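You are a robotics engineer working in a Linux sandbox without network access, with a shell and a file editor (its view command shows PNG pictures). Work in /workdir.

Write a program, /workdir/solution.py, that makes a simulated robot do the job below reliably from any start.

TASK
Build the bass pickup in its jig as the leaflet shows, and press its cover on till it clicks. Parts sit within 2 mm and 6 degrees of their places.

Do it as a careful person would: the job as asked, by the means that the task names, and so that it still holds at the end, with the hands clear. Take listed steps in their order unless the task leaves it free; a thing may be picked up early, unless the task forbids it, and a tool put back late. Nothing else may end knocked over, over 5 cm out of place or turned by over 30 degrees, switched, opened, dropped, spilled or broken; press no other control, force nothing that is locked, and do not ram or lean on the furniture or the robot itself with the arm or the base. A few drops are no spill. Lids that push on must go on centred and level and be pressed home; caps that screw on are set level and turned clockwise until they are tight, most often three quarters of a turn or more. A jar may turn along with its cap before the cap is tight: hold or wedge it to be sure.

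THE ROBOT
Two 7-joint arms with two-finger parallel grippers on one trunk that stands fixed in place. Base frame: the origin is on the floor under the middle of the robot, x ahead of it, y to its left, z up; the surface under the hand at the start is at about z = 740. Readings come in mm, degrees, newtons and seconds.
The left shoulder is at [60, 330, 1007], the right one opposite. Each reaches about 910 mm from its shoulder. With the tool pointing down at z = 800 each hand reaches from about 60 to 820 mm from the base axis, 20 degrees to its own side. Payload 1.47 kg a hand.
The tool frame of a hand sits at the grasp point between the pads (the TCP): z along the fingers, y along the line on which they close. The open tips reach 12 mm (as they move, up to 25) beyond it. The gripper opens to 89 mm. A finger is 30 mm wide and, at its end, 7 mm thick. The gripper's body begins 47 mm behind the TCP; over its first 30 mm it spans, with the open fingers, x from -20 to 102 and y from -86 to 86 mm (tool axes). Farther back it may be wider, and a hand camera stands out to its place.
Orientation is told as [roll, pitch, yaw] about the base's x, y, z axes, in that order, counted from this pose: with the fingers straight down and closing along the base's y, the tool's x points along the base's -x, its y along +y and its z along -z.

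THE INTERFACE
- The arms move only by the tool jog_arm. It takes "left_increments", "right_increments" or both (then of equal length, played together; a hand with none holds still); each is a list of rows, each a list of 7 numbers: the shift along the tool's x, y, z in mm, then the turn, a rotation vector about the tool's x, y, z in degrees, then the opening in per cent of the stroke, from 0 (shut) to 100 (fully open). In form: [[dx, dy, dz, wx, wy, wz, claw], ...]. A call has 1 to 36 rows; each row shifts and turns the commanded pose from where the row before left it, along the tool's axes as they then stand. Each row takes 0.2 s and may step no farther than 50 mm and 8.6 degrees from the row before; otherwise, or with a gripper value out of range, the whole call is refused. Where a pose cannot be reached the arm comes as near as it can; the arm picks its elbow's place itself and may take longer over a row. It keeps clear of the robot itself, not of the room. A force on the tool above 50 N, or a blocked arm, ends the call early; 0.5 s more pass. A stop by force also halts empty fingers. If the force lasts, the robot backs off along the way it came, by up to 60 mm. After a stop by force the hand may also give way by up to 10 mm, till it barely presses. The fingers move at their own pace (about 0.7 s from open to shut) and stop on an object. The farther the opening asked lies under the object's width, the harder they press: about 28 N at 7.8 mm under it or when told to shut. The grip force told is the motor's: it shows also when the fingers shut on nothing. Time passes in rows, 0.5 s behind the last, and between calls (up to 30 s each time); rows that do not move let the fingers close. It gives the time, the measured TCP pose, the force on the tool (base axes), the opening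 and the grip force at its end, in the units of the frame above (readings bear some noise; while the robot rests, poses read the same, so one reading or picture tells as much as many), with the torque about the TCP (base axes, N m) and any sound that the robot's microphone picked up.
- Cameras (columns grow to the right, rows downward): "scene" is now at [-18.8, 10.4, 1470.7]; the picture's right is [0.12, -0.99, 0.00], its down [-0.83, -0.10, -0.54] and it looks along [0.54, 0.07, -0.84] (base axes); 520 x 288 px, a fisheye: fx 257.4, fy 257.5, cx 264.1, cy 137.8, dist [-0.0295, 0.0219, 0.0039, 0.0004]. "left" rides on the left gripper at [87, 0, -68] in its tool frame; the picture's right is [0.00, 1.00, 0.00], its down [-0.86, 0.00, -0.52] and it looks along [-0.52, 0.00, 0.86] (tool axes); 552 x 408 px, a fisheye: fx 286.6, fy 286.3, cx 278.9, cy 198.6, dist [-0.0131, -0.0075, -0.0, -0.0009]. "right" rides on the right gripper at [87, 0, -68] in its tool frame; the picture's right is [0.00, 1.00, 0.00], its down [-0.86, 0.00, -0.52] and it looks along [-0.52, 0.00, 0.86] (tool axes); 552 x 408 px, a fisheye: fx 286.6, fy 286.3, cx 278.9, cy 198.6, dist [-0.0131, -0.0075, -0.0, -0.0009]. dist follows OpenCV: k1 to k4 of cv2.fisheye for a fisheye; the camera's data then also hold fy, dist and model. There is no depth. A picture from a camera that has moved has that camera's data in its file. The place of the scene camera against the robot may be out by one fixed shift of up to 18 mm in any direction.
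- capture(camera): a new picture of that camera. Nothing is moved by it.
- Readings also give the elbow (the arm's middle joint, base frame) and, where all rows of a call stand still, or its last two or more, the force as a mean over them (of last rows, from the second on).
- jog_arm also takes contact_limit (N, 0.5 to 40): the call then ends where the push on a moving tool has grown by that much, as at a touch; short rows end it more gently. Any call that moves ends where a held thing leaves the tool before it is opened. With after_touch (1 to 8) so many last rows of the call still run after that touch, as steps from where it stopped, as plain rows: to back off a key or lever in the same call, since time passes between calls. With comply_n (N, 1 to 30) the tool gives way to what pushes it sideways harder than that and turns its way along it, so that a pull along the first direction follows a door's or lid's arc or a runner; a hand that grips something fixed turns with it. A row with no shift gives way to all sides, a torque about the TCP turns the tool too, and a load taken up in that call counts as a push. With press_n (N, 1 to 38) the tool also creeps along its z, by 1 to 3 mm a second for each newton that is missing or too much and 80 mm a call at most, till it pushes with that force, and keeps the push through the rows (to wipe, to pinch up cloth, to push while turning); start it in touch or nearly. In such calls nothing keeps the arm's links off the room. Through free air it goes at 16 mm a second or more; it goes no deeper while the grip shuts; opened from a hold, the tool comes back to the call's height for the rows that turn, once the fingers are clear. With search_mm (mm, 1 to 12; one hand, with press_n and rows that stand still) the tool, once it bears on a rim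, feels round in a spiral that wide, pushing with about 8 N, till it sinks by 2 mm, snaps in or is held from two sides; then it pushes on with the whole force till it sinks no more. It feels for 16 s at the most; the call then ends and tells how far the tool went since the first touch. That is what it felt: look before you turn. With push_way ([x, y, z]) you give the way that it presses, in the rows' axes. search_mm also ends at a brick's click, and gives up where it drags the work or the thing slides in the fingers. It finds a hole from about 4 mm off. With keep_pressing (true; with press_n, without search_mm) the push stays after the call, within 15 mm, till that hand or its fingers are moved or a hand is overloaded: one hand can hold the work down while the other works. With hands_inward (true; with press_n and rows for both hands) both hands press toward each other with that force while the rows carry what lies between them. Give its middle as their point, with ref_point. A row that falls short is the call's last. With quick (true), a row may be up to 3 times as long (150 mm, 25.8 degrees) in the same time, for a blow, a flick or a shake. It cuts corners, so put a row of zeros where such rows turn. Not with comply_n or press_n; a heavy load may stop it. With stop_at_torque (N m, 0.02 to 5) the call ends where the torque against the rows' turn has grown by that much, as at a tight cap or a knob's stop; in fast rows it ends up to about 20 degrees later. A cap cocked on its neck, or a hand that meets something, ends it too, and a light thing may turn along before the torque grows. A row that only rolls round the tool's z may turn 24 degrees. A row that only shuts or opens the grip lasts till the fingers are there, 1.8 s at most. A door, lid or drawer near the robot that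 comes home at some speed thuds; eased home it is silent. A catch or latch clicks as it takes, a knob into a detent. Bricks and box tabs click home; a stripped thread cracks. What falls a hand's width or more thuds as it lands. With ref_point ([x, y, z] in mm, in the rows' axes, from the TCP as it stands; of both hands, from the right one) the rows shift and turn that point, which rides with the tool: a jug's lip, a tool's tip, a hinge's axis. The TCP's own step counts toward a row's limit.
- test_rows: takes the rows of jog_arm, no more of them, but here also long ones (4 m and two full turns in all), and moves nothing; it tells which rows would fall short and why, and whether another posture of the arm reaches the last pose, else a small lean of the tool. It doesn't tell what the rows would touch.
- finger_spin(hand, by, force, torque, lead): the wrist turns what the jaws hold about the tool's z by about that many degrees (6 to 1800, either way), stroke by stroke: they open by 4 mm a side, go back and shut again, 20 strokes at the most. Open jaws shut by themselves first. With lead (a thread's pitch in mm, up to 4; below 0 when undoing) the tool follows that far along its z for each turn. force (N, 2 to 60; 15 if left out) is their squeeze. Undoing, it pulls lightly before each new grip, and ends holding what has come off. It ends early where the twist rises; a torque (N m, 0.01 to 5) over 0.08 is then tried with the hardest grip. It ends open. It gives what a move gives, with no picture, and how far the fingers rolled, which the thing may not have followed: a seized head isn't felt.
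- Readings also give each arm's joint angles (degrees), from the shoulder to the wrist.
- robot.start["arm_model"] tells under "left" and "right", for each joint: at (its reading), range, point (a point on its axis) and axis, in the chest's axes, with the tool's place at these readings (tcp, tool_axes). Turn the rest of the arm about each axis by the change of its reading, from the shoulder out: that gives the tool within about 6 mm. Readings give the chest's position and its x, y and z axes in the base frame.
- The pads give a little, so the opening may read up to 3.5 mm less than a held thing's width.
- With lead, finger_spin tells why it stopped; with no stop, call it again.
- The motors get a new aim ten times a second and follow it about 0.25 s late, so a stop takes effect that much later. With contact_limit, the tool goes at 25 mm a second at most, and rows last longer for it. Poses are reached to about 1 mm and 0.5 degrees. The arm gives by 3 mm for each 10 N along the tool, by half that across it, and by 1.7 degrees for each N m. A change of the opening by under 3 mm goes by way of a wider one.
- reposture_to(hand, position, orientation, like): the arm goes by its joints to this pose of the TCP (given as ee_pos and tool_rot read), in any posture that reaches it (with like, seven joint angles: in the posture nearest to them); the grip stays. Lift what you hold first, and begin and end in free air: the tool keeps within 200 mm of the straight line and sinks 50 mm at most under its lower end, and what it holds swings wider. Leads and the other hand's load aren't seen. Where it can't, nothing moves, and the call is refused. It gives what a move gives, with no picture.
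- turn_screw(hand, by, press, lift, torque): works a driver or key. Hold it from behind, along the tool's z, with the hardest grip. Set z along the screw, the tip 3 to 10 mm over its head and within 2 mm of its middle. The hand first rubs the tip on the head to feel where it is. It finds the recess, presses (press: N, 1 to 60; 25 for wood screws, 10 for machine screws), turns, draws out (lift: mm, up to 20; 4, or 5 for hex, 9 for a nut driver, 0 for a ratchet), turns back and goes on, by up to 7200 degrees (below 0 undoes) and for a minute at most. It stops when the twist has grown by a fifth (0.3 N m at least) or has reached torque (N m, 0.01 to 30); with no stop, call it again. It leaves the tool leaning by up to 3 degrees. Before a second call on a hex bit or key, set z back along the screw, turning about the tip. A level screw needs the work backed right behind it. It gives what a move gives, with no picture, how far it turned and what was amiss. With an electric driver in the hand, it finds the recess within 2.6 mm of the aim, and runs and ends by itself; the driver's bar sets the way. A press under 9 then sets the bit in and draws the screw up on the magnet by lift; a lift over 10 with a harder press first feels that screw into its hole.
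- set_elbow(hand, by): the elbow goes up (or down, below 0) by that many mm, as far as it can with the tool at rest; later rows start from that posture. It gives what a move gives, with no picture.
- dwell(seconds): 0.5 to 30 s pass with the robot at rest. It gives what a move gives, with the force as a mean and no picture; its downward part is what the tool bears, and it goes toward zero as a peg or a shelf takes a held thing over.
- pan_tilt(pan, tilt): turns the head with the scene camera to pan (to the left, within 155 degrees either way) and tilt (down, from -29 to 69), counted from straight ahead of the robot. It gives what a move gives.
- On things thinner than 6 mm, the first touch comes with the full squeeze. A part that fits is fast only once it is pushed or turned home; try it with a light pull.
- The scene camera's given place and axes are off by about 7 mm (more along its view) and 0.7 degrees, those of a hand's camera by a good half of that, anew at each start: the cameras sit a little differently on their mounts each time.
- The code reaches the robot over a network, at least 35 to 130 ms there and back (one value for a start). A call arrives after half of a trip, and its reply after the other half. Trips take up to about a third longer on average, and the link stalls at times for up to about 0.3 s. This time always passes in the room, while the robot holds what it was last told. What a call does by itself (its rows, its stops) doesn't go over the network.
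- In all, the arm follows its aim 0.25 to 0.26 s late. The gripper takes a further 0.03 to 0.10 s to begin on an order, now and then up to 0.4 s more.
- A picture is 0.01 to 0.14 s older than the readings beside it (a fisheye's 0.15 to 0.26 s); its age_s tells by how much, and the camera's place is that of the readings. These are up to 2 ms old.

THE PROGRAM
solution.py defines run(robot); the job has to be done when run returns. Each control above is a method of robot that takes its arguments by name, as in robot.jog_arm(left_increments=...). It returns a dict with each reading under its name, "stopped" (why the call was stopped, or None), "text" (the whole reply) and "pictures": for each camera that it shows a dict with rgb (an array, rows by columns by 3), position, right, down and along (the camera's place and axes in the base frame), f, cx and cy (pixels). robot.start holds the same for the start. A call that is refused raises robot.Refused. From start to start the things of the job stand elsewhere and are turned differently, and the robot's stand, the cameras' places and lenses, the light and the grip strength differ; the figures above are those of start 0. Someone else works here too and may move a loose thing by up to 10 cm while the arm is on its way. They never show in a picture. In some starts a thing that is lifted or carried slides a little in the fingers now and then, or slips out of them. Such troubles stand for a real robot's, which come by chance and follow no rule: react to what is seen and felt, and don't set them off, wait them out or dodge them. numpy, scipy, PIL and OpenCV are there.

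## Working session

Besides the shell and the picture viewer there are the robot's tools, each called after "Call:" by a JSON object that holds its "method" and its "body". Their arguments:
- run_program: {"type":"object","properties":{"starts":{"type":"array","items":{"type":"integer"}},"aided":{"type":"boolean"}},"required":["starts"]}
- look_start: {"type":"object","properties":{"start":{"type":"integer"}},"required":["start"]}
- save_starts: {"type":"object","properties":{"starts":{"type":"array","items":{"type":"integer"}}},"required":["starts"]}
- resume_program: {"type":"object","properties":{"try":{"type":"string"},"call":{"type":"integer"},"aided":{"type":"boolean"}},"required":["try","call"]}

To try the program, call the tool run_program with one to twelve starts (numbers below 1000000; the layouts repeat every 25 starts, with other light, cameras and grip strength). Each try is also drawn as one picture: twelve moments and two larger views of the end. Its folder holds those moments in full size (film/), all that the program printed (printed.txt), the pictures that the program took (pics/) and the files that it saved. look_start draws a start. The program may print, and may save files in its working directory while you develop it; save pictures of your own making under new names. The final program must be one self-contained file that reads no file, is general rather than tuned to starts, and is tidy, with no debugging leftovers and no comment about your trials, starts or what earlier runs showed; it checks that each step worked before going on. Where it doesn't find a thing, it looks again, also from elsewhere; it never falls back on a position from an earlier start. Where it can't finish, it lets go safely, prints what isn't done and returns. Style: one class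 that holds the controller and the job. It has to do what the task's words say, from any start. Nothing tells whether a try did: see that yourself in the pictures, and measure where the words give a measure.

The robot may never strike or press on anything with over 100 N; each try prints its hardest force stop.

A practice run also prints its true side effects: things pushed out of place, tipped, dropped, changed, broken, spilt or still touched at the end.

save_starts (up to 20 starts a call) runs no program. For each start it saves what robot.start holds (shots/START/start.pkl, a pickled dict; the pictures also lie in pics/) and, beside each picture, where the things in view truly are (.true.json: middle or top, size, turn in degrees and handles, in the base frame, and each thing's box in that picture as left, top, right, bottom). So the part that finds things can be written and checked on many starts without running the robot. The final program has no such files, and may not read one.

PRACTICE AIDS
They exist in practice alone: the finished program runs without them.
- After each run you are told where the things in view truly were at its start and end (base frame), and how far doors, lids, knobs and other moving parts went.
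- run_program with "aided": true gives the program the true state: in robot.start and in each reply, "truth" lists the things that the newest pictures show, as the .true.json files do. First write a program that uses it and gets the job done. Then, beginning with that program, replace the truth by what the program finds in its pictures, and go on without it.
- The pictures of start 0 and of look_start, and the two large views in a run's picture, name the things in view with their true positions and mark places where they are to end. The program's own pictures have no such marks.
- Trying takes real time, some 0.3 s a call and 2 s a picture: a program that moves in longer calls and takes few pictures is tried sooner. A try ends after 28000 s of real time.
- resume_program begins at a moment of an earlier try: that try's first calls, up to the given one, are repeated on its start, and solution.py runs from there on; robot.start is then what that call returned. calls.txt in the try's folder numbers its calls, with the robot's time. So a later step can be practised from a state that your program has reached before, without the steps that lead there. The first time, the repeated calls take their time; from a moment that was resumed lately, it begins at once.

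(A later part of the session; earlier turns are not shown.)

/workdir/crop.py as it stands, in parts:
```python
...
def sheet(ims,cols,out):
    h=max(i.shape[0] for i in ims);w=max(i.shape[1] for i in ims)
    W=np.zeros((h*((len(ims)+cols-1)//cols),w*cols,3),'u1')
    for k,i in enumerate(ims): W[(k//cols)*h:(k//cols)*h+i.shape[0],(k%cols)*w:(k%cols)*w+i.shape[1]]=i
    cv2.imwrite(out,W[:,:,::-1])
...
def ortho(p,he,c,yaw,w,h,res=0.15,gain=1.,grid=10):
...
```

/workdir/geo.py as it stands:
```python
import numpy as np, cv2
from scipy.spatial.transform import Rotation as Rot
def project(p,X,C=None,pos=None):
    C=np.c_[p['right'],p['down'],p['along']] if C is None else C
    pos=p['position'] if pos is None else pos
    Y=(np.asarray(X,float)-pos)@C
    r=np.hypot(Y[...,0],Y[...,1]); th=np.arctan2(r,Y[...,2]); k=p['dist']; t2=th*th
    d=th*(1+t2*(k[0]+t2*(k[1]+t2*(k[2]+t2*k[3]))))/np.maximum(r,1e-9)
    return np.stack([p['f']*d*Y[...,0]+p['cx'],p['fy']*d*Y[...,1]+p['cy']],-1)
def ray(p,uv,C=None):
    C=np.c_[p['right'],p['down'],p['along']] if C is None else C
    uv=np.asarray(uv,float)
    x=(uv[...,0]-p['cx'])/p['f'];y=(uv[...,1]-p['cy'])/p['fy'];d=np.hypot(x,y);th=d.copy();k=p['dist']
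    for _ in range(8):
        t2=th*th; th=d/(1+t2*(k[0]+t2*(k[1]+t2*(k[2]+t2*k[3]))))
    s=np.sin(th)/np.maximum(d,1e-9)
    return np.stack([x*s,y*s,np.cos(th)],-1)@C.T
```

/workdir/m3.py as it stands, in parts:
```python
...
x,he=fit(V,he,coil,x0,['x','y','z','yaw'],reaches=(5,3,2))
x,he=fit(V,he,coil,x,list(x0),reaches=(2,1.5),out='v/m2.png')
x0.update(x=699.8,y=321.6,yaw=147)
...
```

View /workdir/v/m.png

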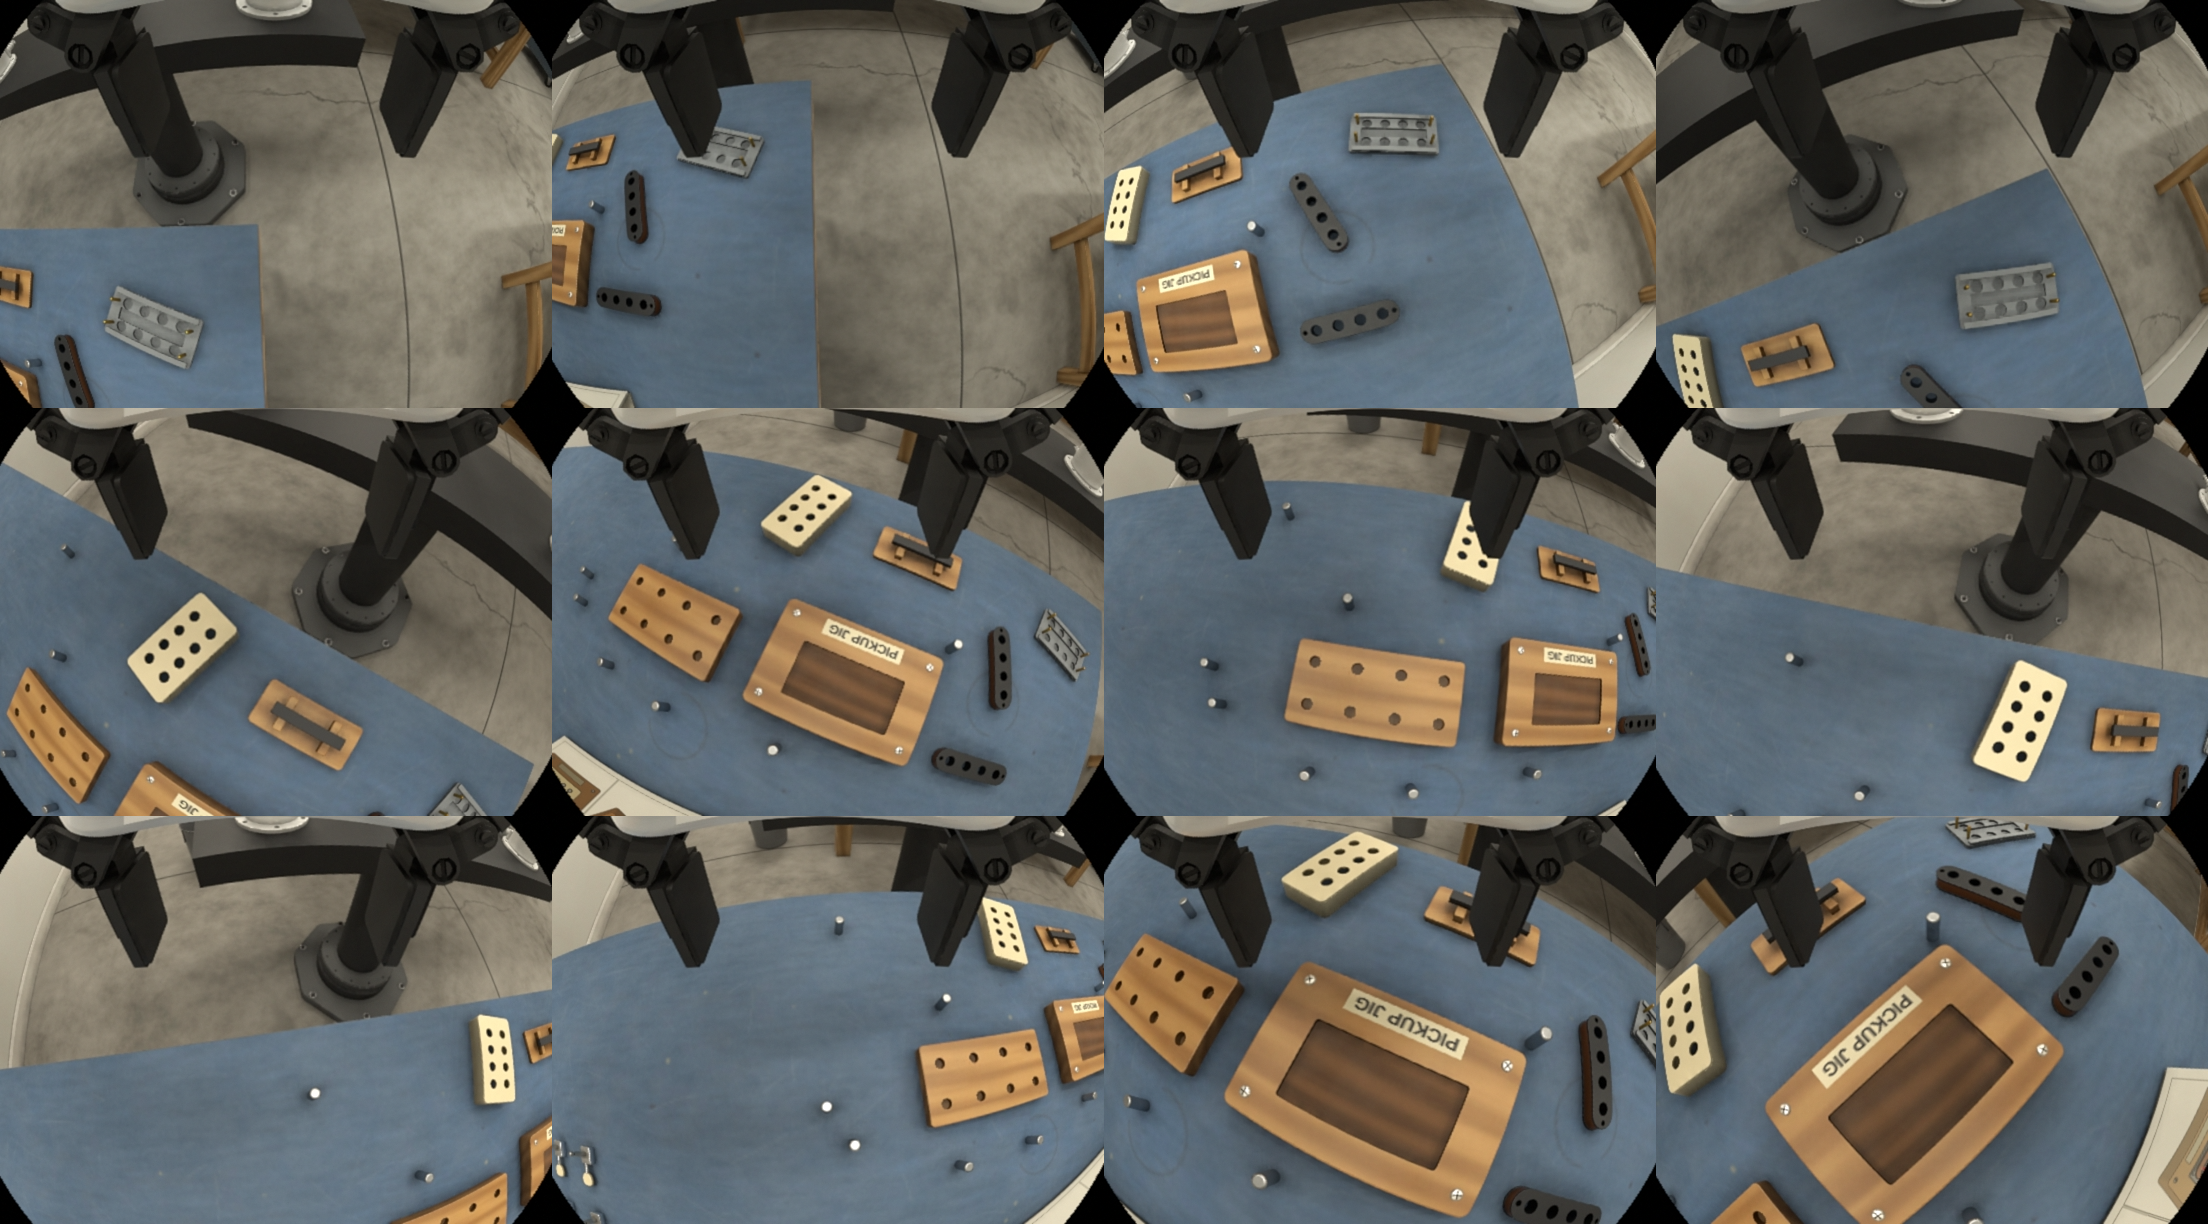

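View /workdir/start0/pics/000_scene.png

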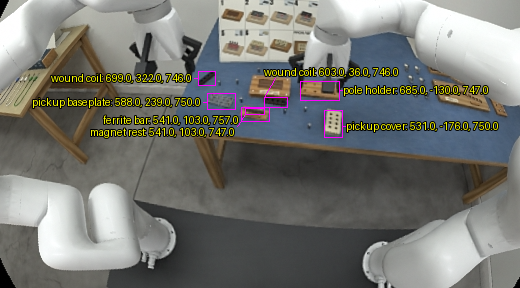

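```bash
cd /workdir && cat > data.py <<'EOF'
import pickle,glob,numpy as np
def load(st):
    f=glob.glob('runs/01[56]_start%d/shots.pkl'%st)[0]
    return pickle.load(open(f,'rb'))
EOF
python3 - <<'EOF'
from data import *
import cv2
from crop import sheet
S,st,T=load(25)
for k,v in T.items(): print(k,v[0])
print(S[0][2].keys())
ims=[]
for s in range(25,37):
    S,st,T=load(s)
    im=np.full((560,420,3),255,'u1')
    def P(x,y): return (int((x-350)*.7),int((400-y)*.6))
    for k,v in T.items():
        for t in v:
            c=t['centre'];sz=t['size'];a=np.radians(t['yaw'])
            R=np.array([[np.cos(a),-np.sin(a)],[np.sin(a),np.cos(a)]])
            q=np.array([[1,1],[1,-1],[-1,-1],[-1,1]])*np.array(sz[:2])/2@R.T+c[:2]
            cv2.polylines(im,[np.array([P(*p) for p in q])],True,(255,0,0) if 'pole' in k and 'holder' not in k else (0,0,0),1)
    cv2.putText(im,str(s),(5,20),0,.7,(0,0,255),2)
    ims.append(im)
sheet(ims,4,'v/m2.png')
ims=[load(s)[0][5][2]['rgb'][::-1,::-1] for s in range(25,37)]
sheet(ims,4,'v/m.png')
EOF
```

```text
pickup baseplate {'name': 'pickup baseplate', 'centre': [588.0, 238.0, 750.0], 'size': [92.0, 48.0, 21.0], 'yaw': -102.0, 'tilt': 0, 'foot_top_z': [740.0, 761.0]}
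ferrite bar {'name': 'ferrite bar', 'centre': [541.0, 103.0, 757.0], 'size': [68.0, 11.0, 6.0], 'yaw': -97.0, 'tilt': 0, 'foot_top_z': [754.0, 760.0]}
wound coil {'name': 'wound coil', 'centre': [603.0, 36.0, 746.0], 'size': [86.0, 22.0, 13.0], 'yaw': -95.0, 'tilt': 0, 'foot_top_z': [740.0, 753.0]}
pole piece {'name': 'pole piece', 'centre': [491.0, 215.0, 752.0], 'size': [10.0, 10.0, 24.0], 'yaw': 129.0, 'tilt': 0, 'foot_top_z': [740.0, 764.0]}
pickup cover {'name': 'pickup cover', 'centre': [531.0, -176.0, 750.0], 'size': [97.0, 53.0, 20.0], 'yaw': 173.0, 'tilt': 0, 'foot_top_z': [740.0, 760.0]}
magnet rest {'name': 'magnet rest', 'centre': [541.0, 103.0, 747.0], 'size': [96.0, 44.0, 14.0], 'yaw': -97.0, 'tilt': 0, 'foot_top_z': [740.0, 754.0]}
pole holder {'name': 'pole holder', 'centre': [685.0, -130.0, 747.0], 'size': [150.0, 76.0, 14.0], 'yaw': -90.0, 'tilt': 0, 'foot_top_z': [740.0, 754.0]}
leaflet {'name': 'leaflet', 'centre': [923.0, 93.0, 873.0], 'size': [420.0, 193.0, 265.0], 'yaw': -84.0, 'tilt': 0, 'foot_top_z': [740.0, 1005.0]}
tuning machine {'name': 'tuning machine', 'centre': [755.0, -574.0, 758.0], 'size': [21.0, 48.0, 37.0], 'yaw': -90.0, 'tilt': 0, 'foot_top_z': [740.0, 777.0]}
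dict_keys(['position', 'right', 'down', 'along', 'f', 'cx', 'cy', 'fy', 'dist', 'model', 'age_s', 'rgb'])
```

View /workdir/v/m.png

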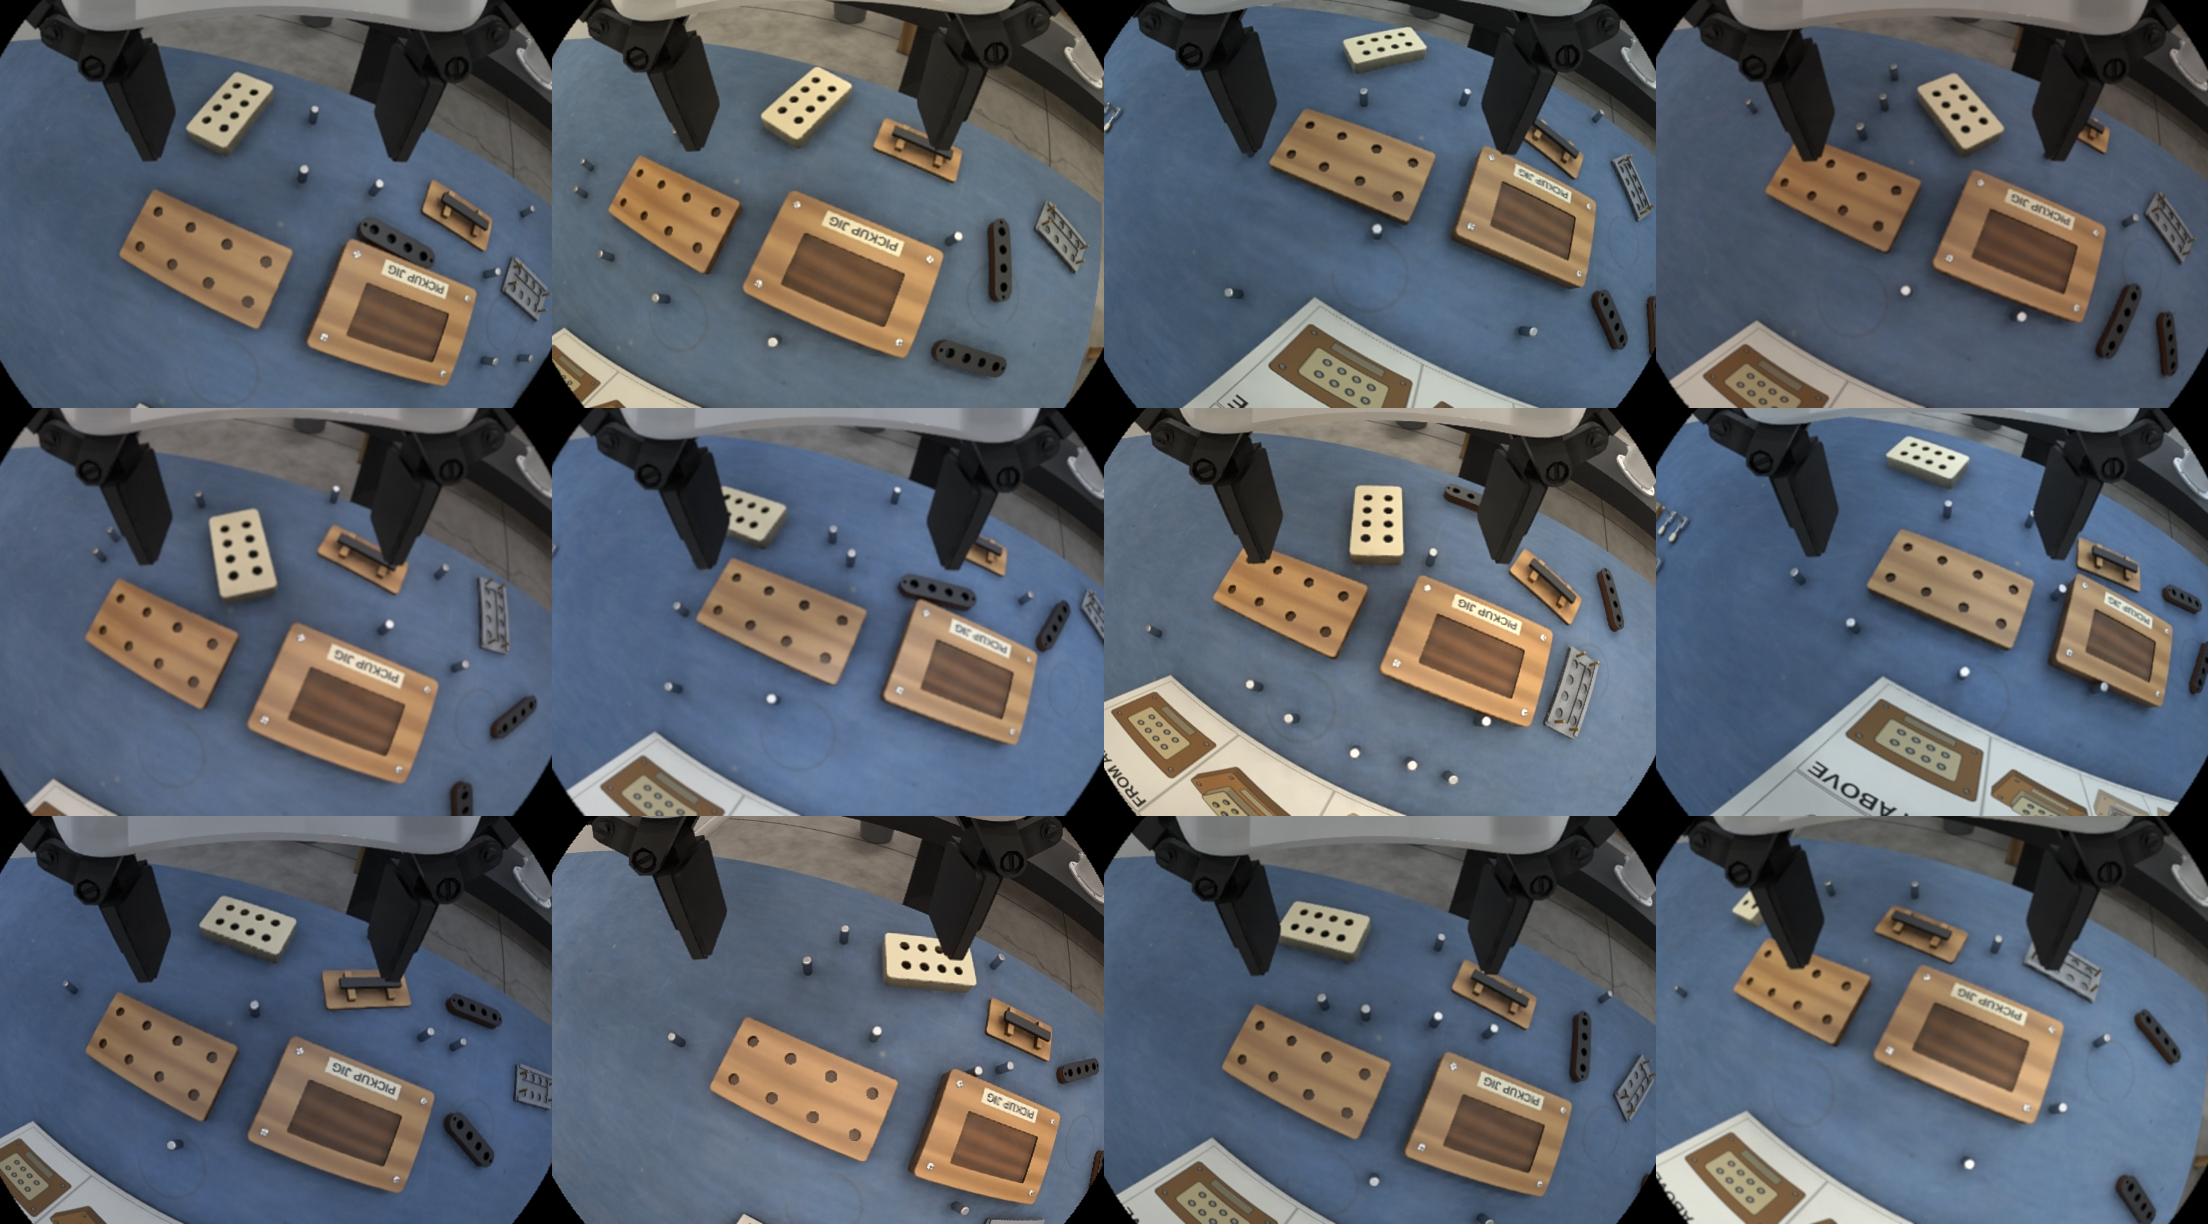

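View /workdir/v/m2.png

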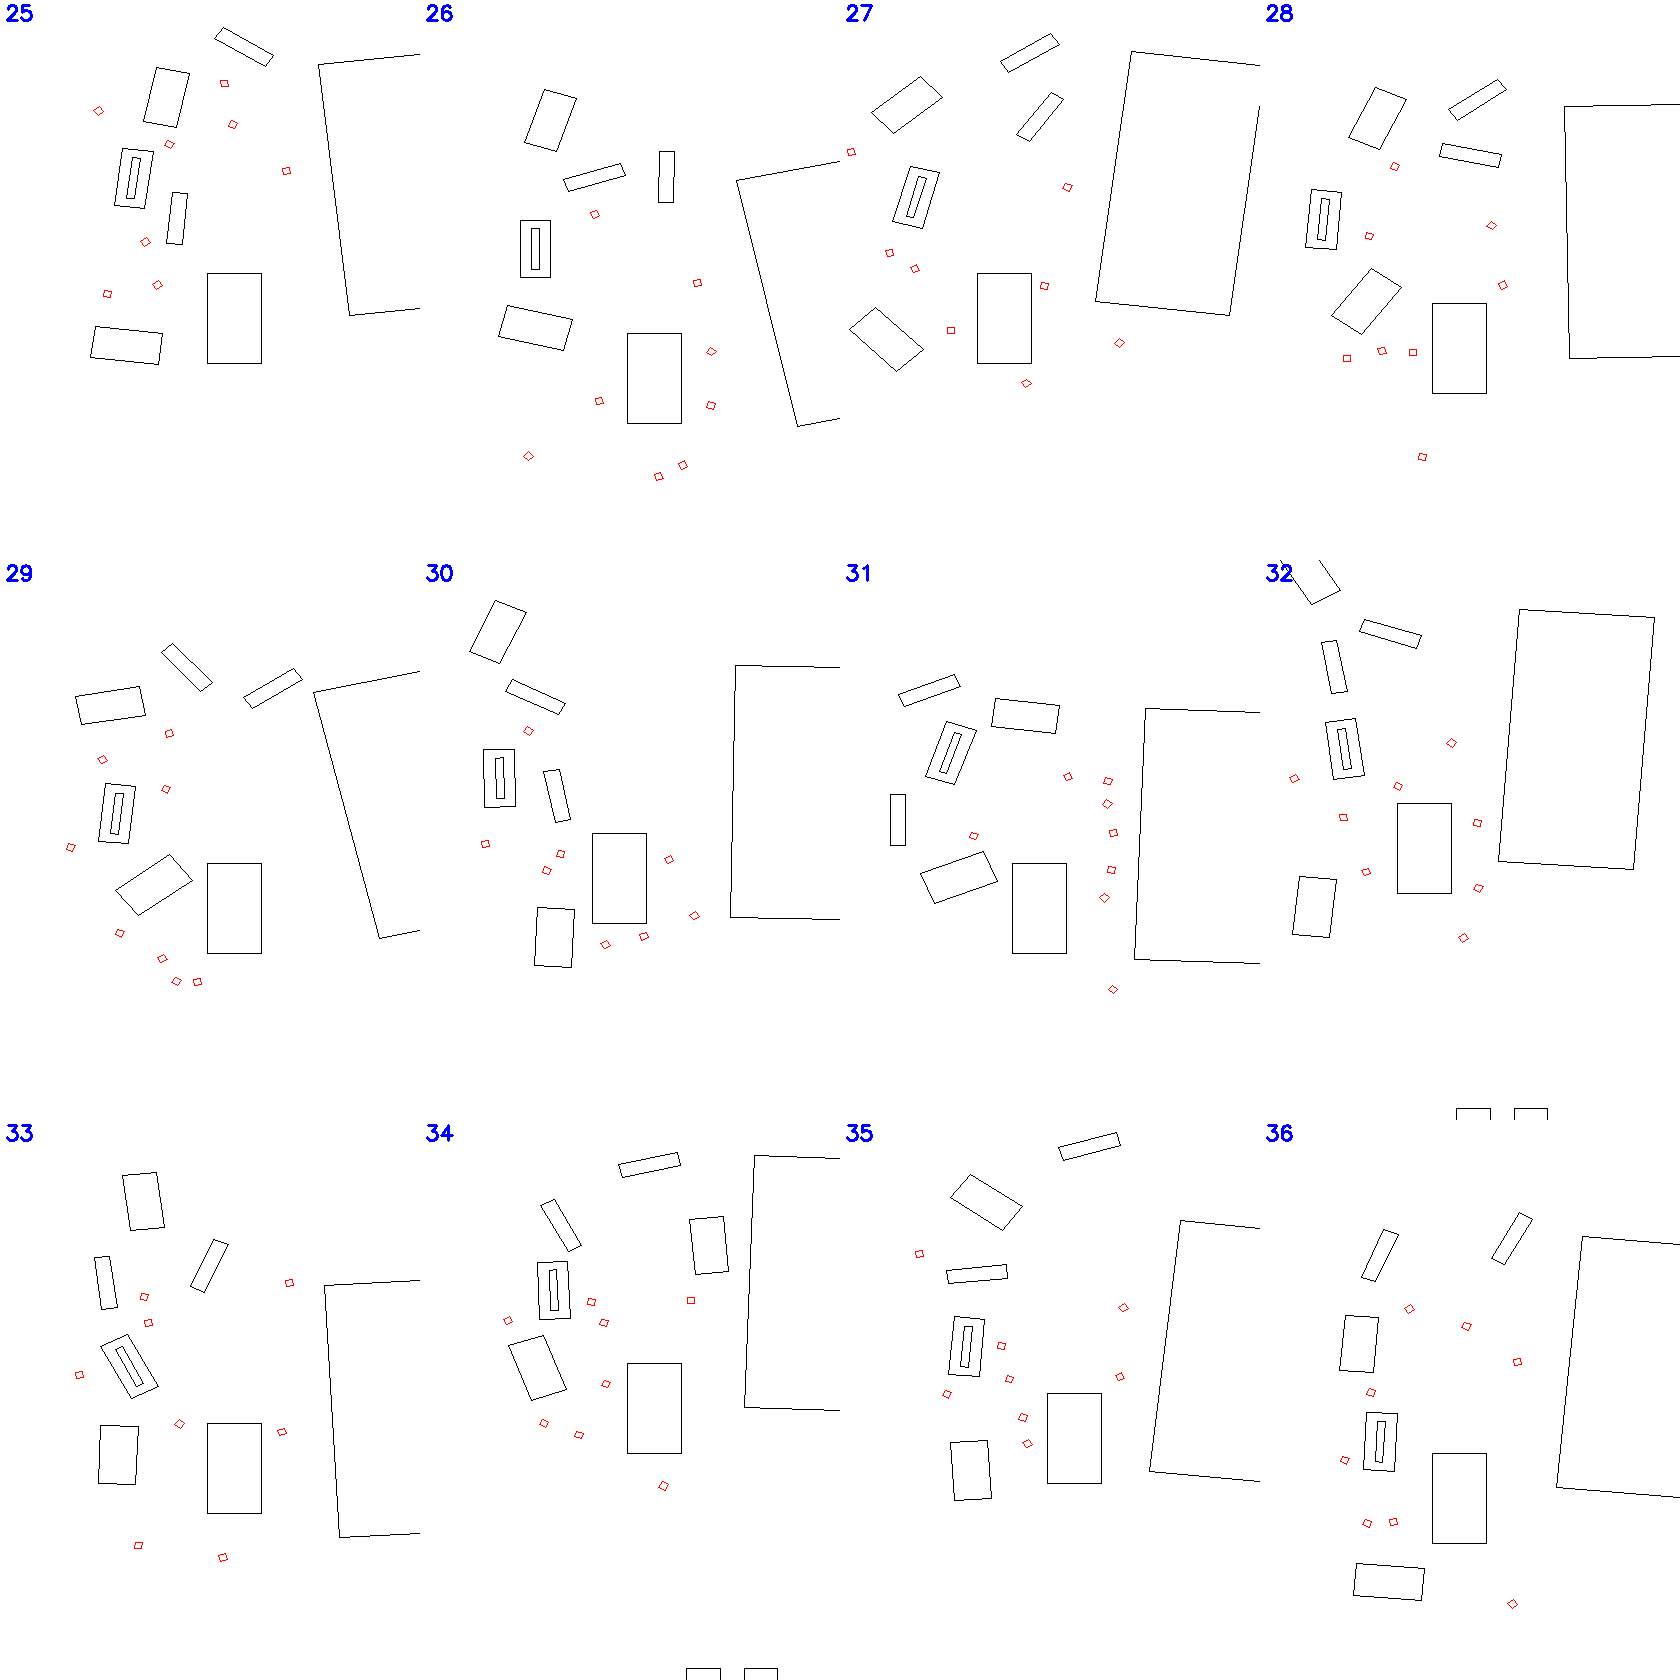

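```bash
cd /workdir && cat > t.py <<'EOF'
from data import *
from crop import *
import sys
def crops(kind,z,w,h,res,starts,nv,cols,out,gain=.8):
    ims=[]
    for s in starts:
        S,st,T=load(s)
        for t in T[kind]:
            c=np.r_[t['centre'][:2],z]
            V=[v for v in S[:10] if (lambda uv:5<uv[0]<547 and 5<uv[1]<400)(project(v[2],c))]
            V.sort(key=lambda v:np.linalg.norm(v[2]['position']-c))
            for v in V[:nv]:
                im=ortho(v[2],np.zeros(6),c,t['yaw'] if kind!='pole piece' else np.degrees(np.arctan2(*(c-v[2]['position'])[1::-1]))-90,w,h,res,gain,0)
                cv2.putText(im,'%d'%np.linalg.norm((v[2]['position']-c)[:2]),(2,12),0,.4,(255,255,0))
                ims.append(im)
    sheet(ims,cols,out)
crops('pole piece',764,34,40,.3,range(25,37,2),3,18,'v/m.png')
crops('wound coil',753,110,50,.4,range(25,37),2,8,'v/m2.png')
EOF
python3 t.py
```

```text
Traceback (most recent call last):
  File "/workdir/t.py", line 17, in <module>
    crops('pole piece',764,34,40,.3,range(25,37,2),3,18,'v/m.png')
    ~~~~~^^^^^^^^^^^^^^^^^^^^^^^^^^^^^^^^^^^^^^^^^^^^^^^^^^^^^^^^^
  File "/workdir/t.py", line 7, in crops
    S,st,T=load(s)
           ~~~~^^^
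  File "/workdir/crop.py", line 21, in load
    def load(f): return {s[0]:s for s in pickle.load(open(f,'rb'))}
                                                     ~~~~^^^^^^^^
OSError: [Errno 9] Bad file descriptor
```

View /workdir/v/m.png

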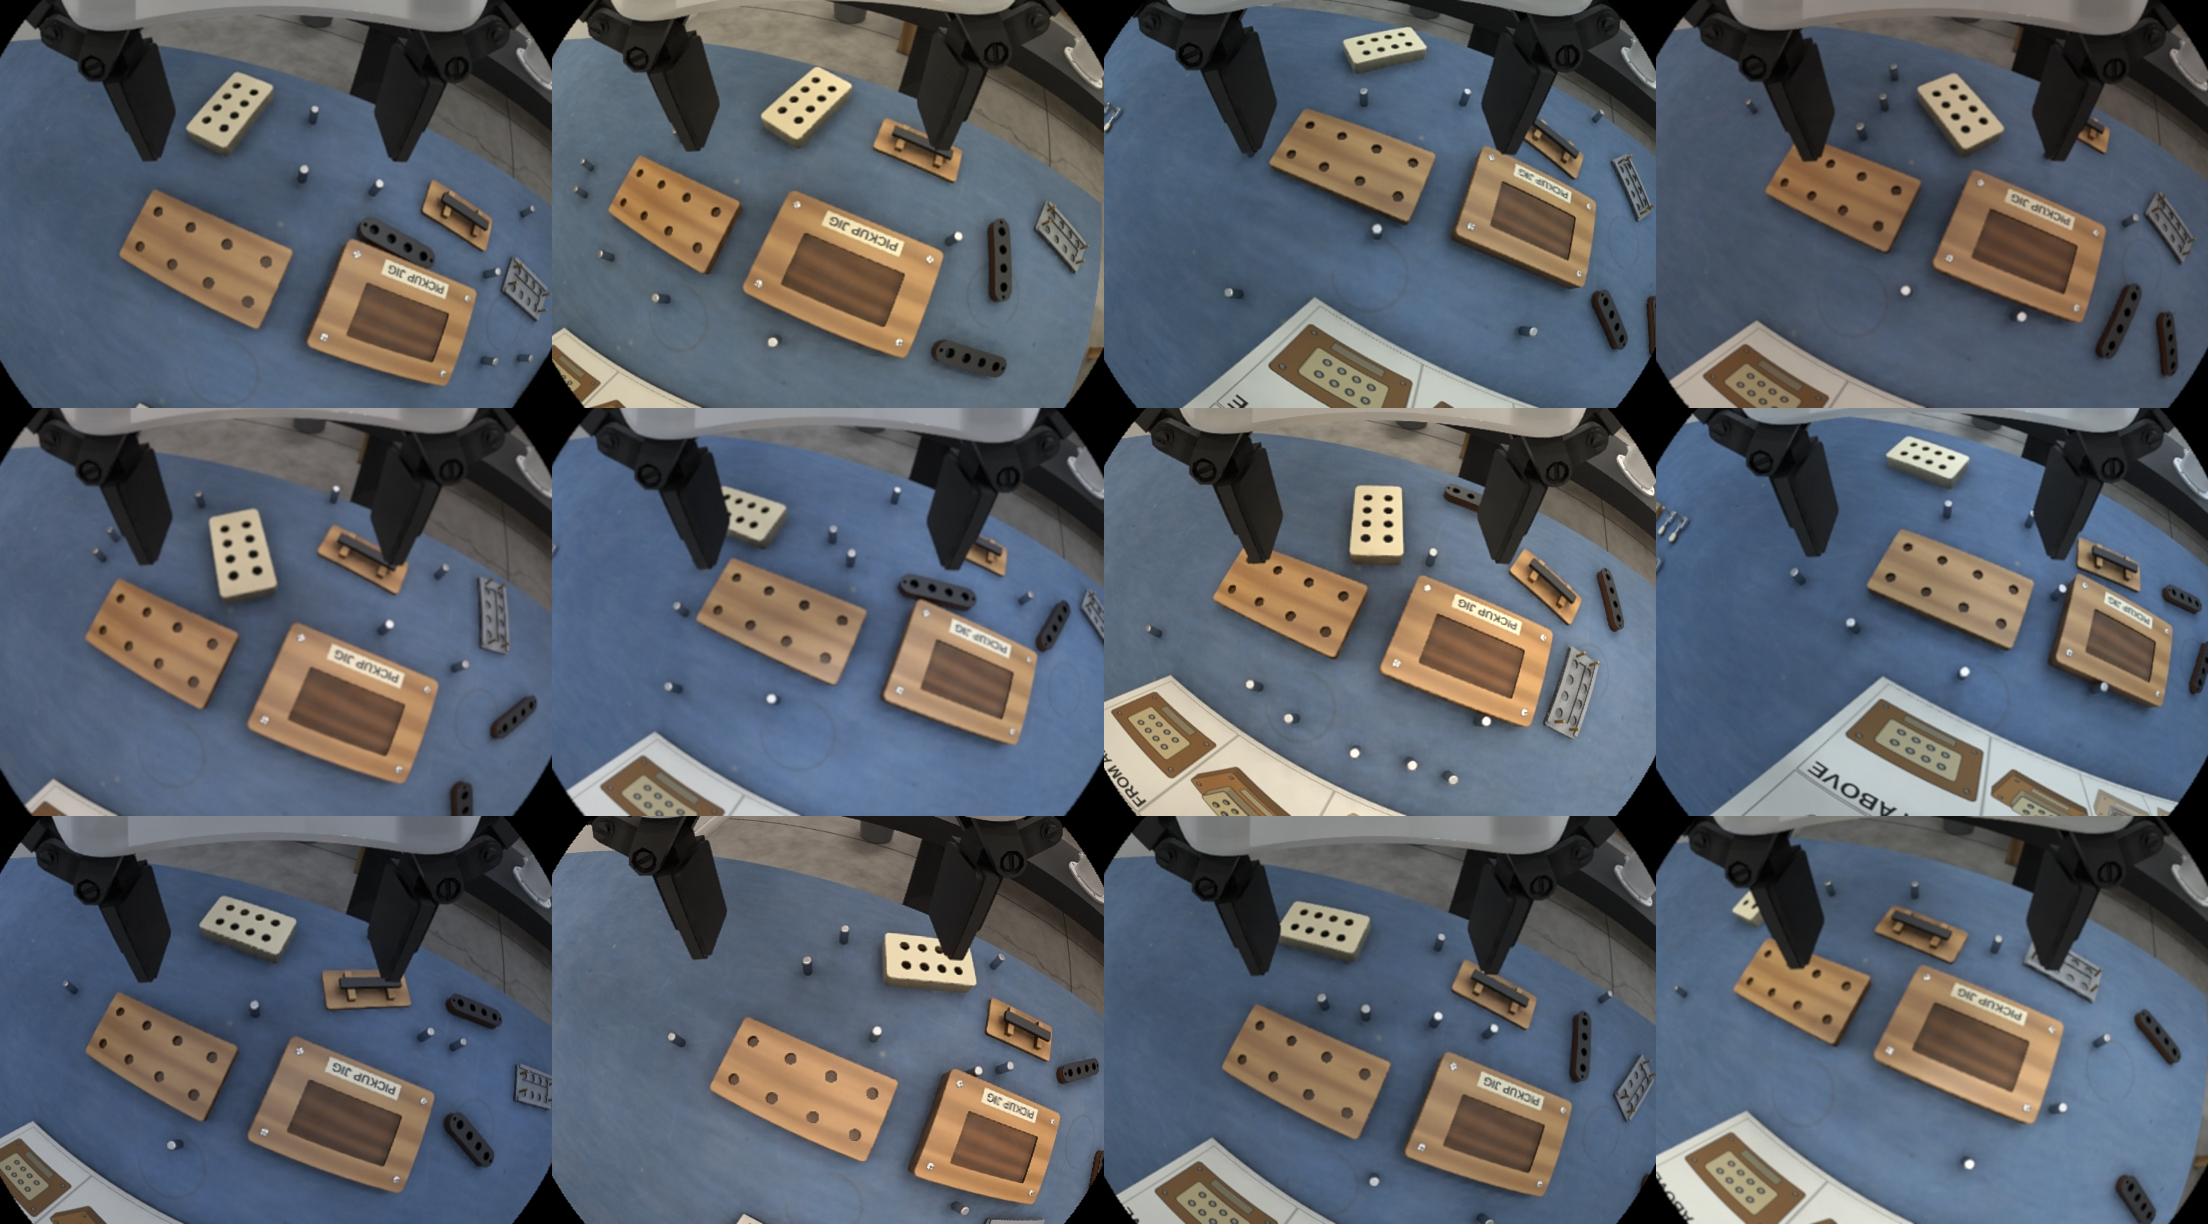

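View /workdir/v/m2.png

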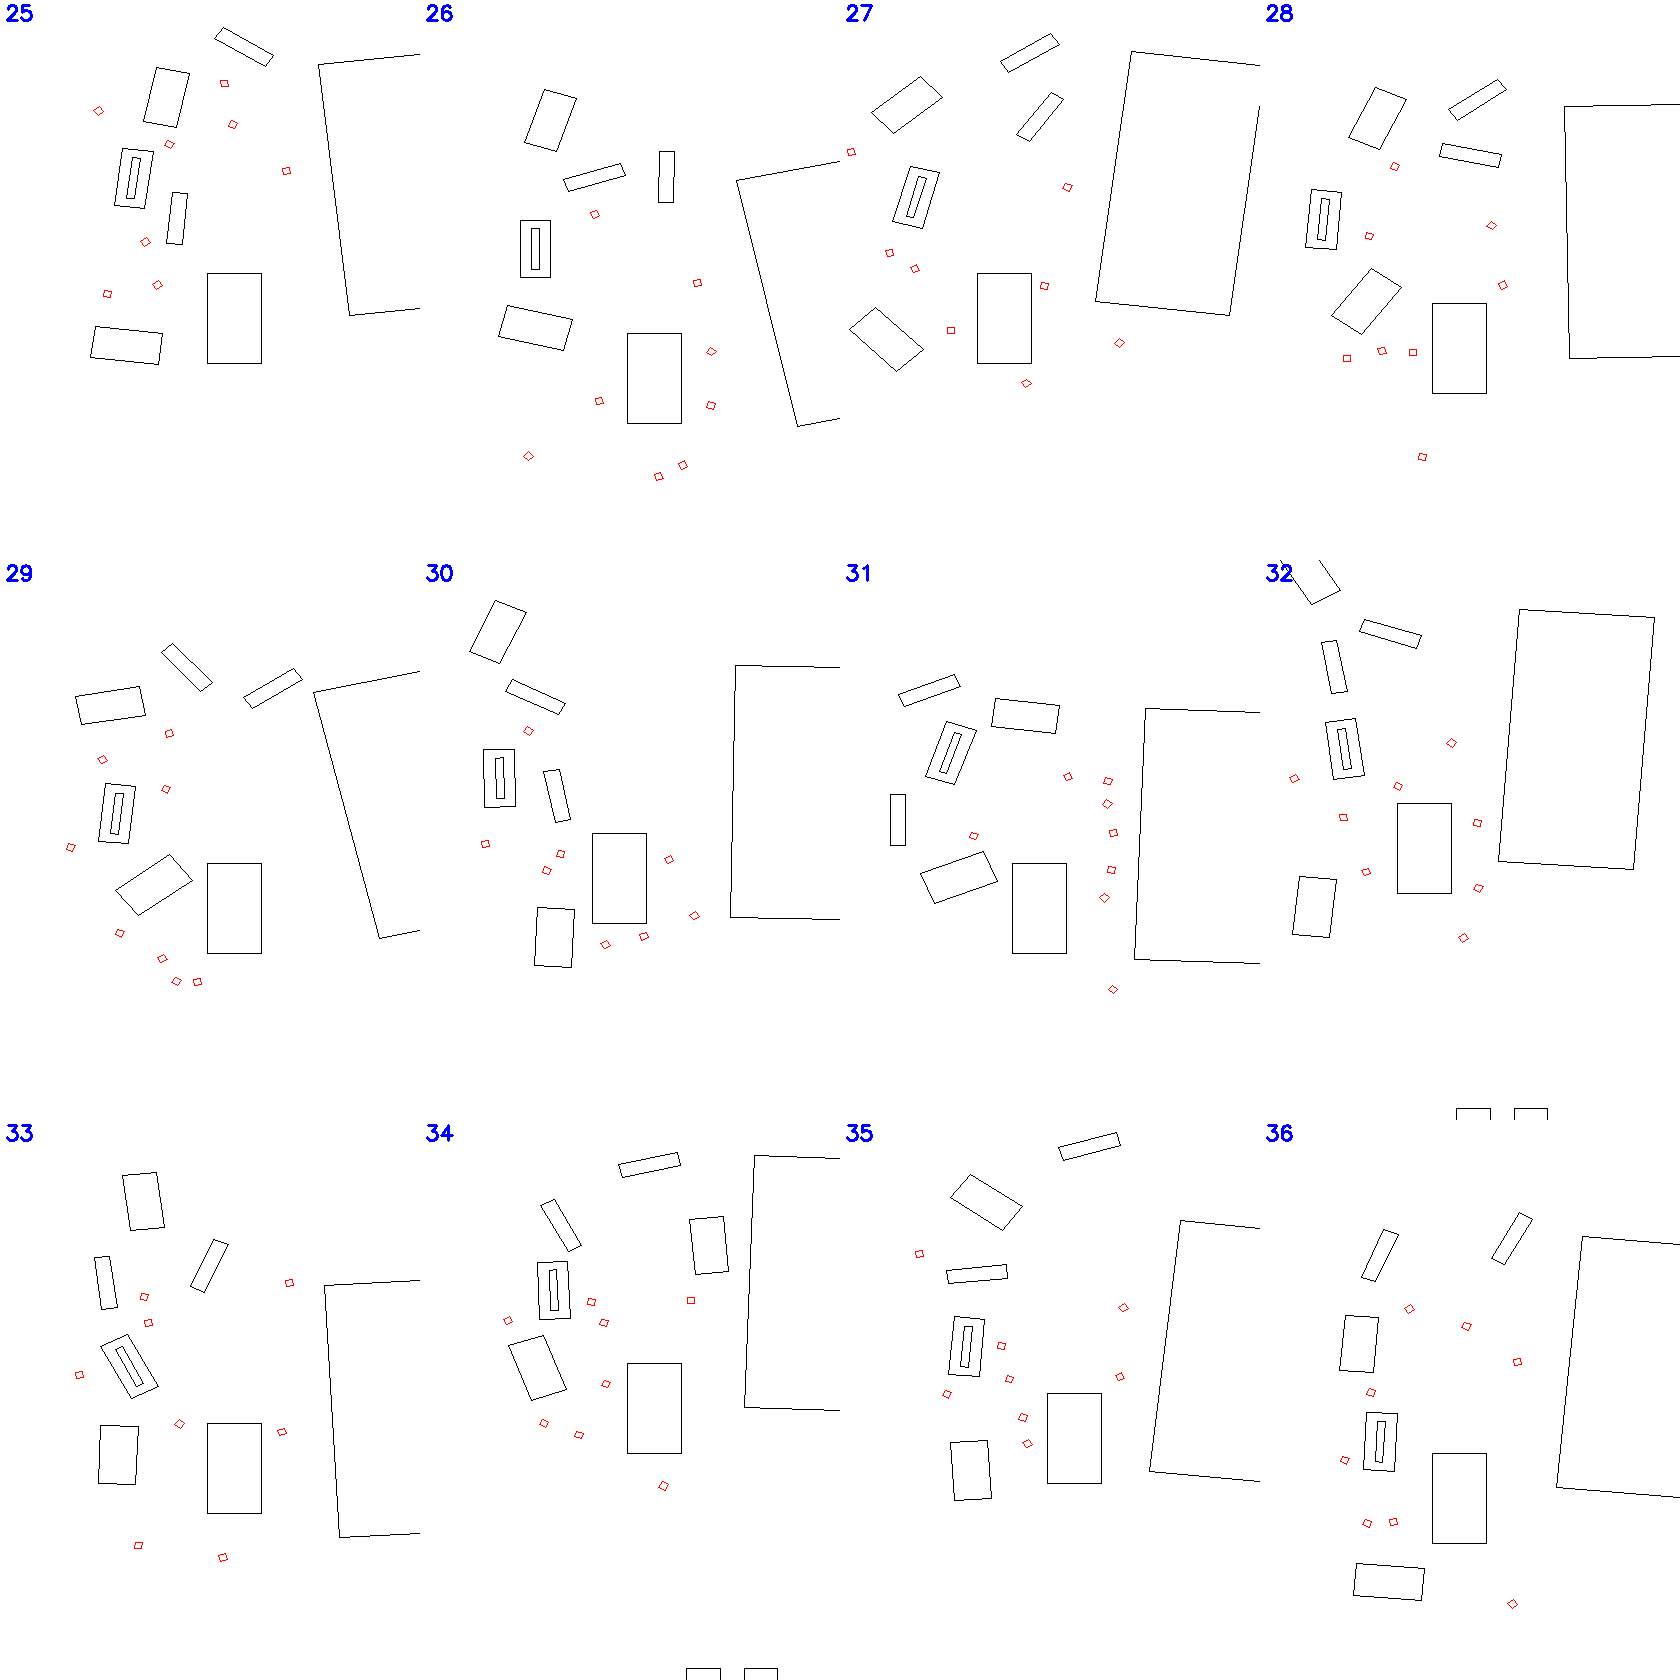

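```bash
cd /workdir && sed -i '1,2c from crop import *\nfrom data import *' t.py && python3 t.py
```

```text
(no output)
```

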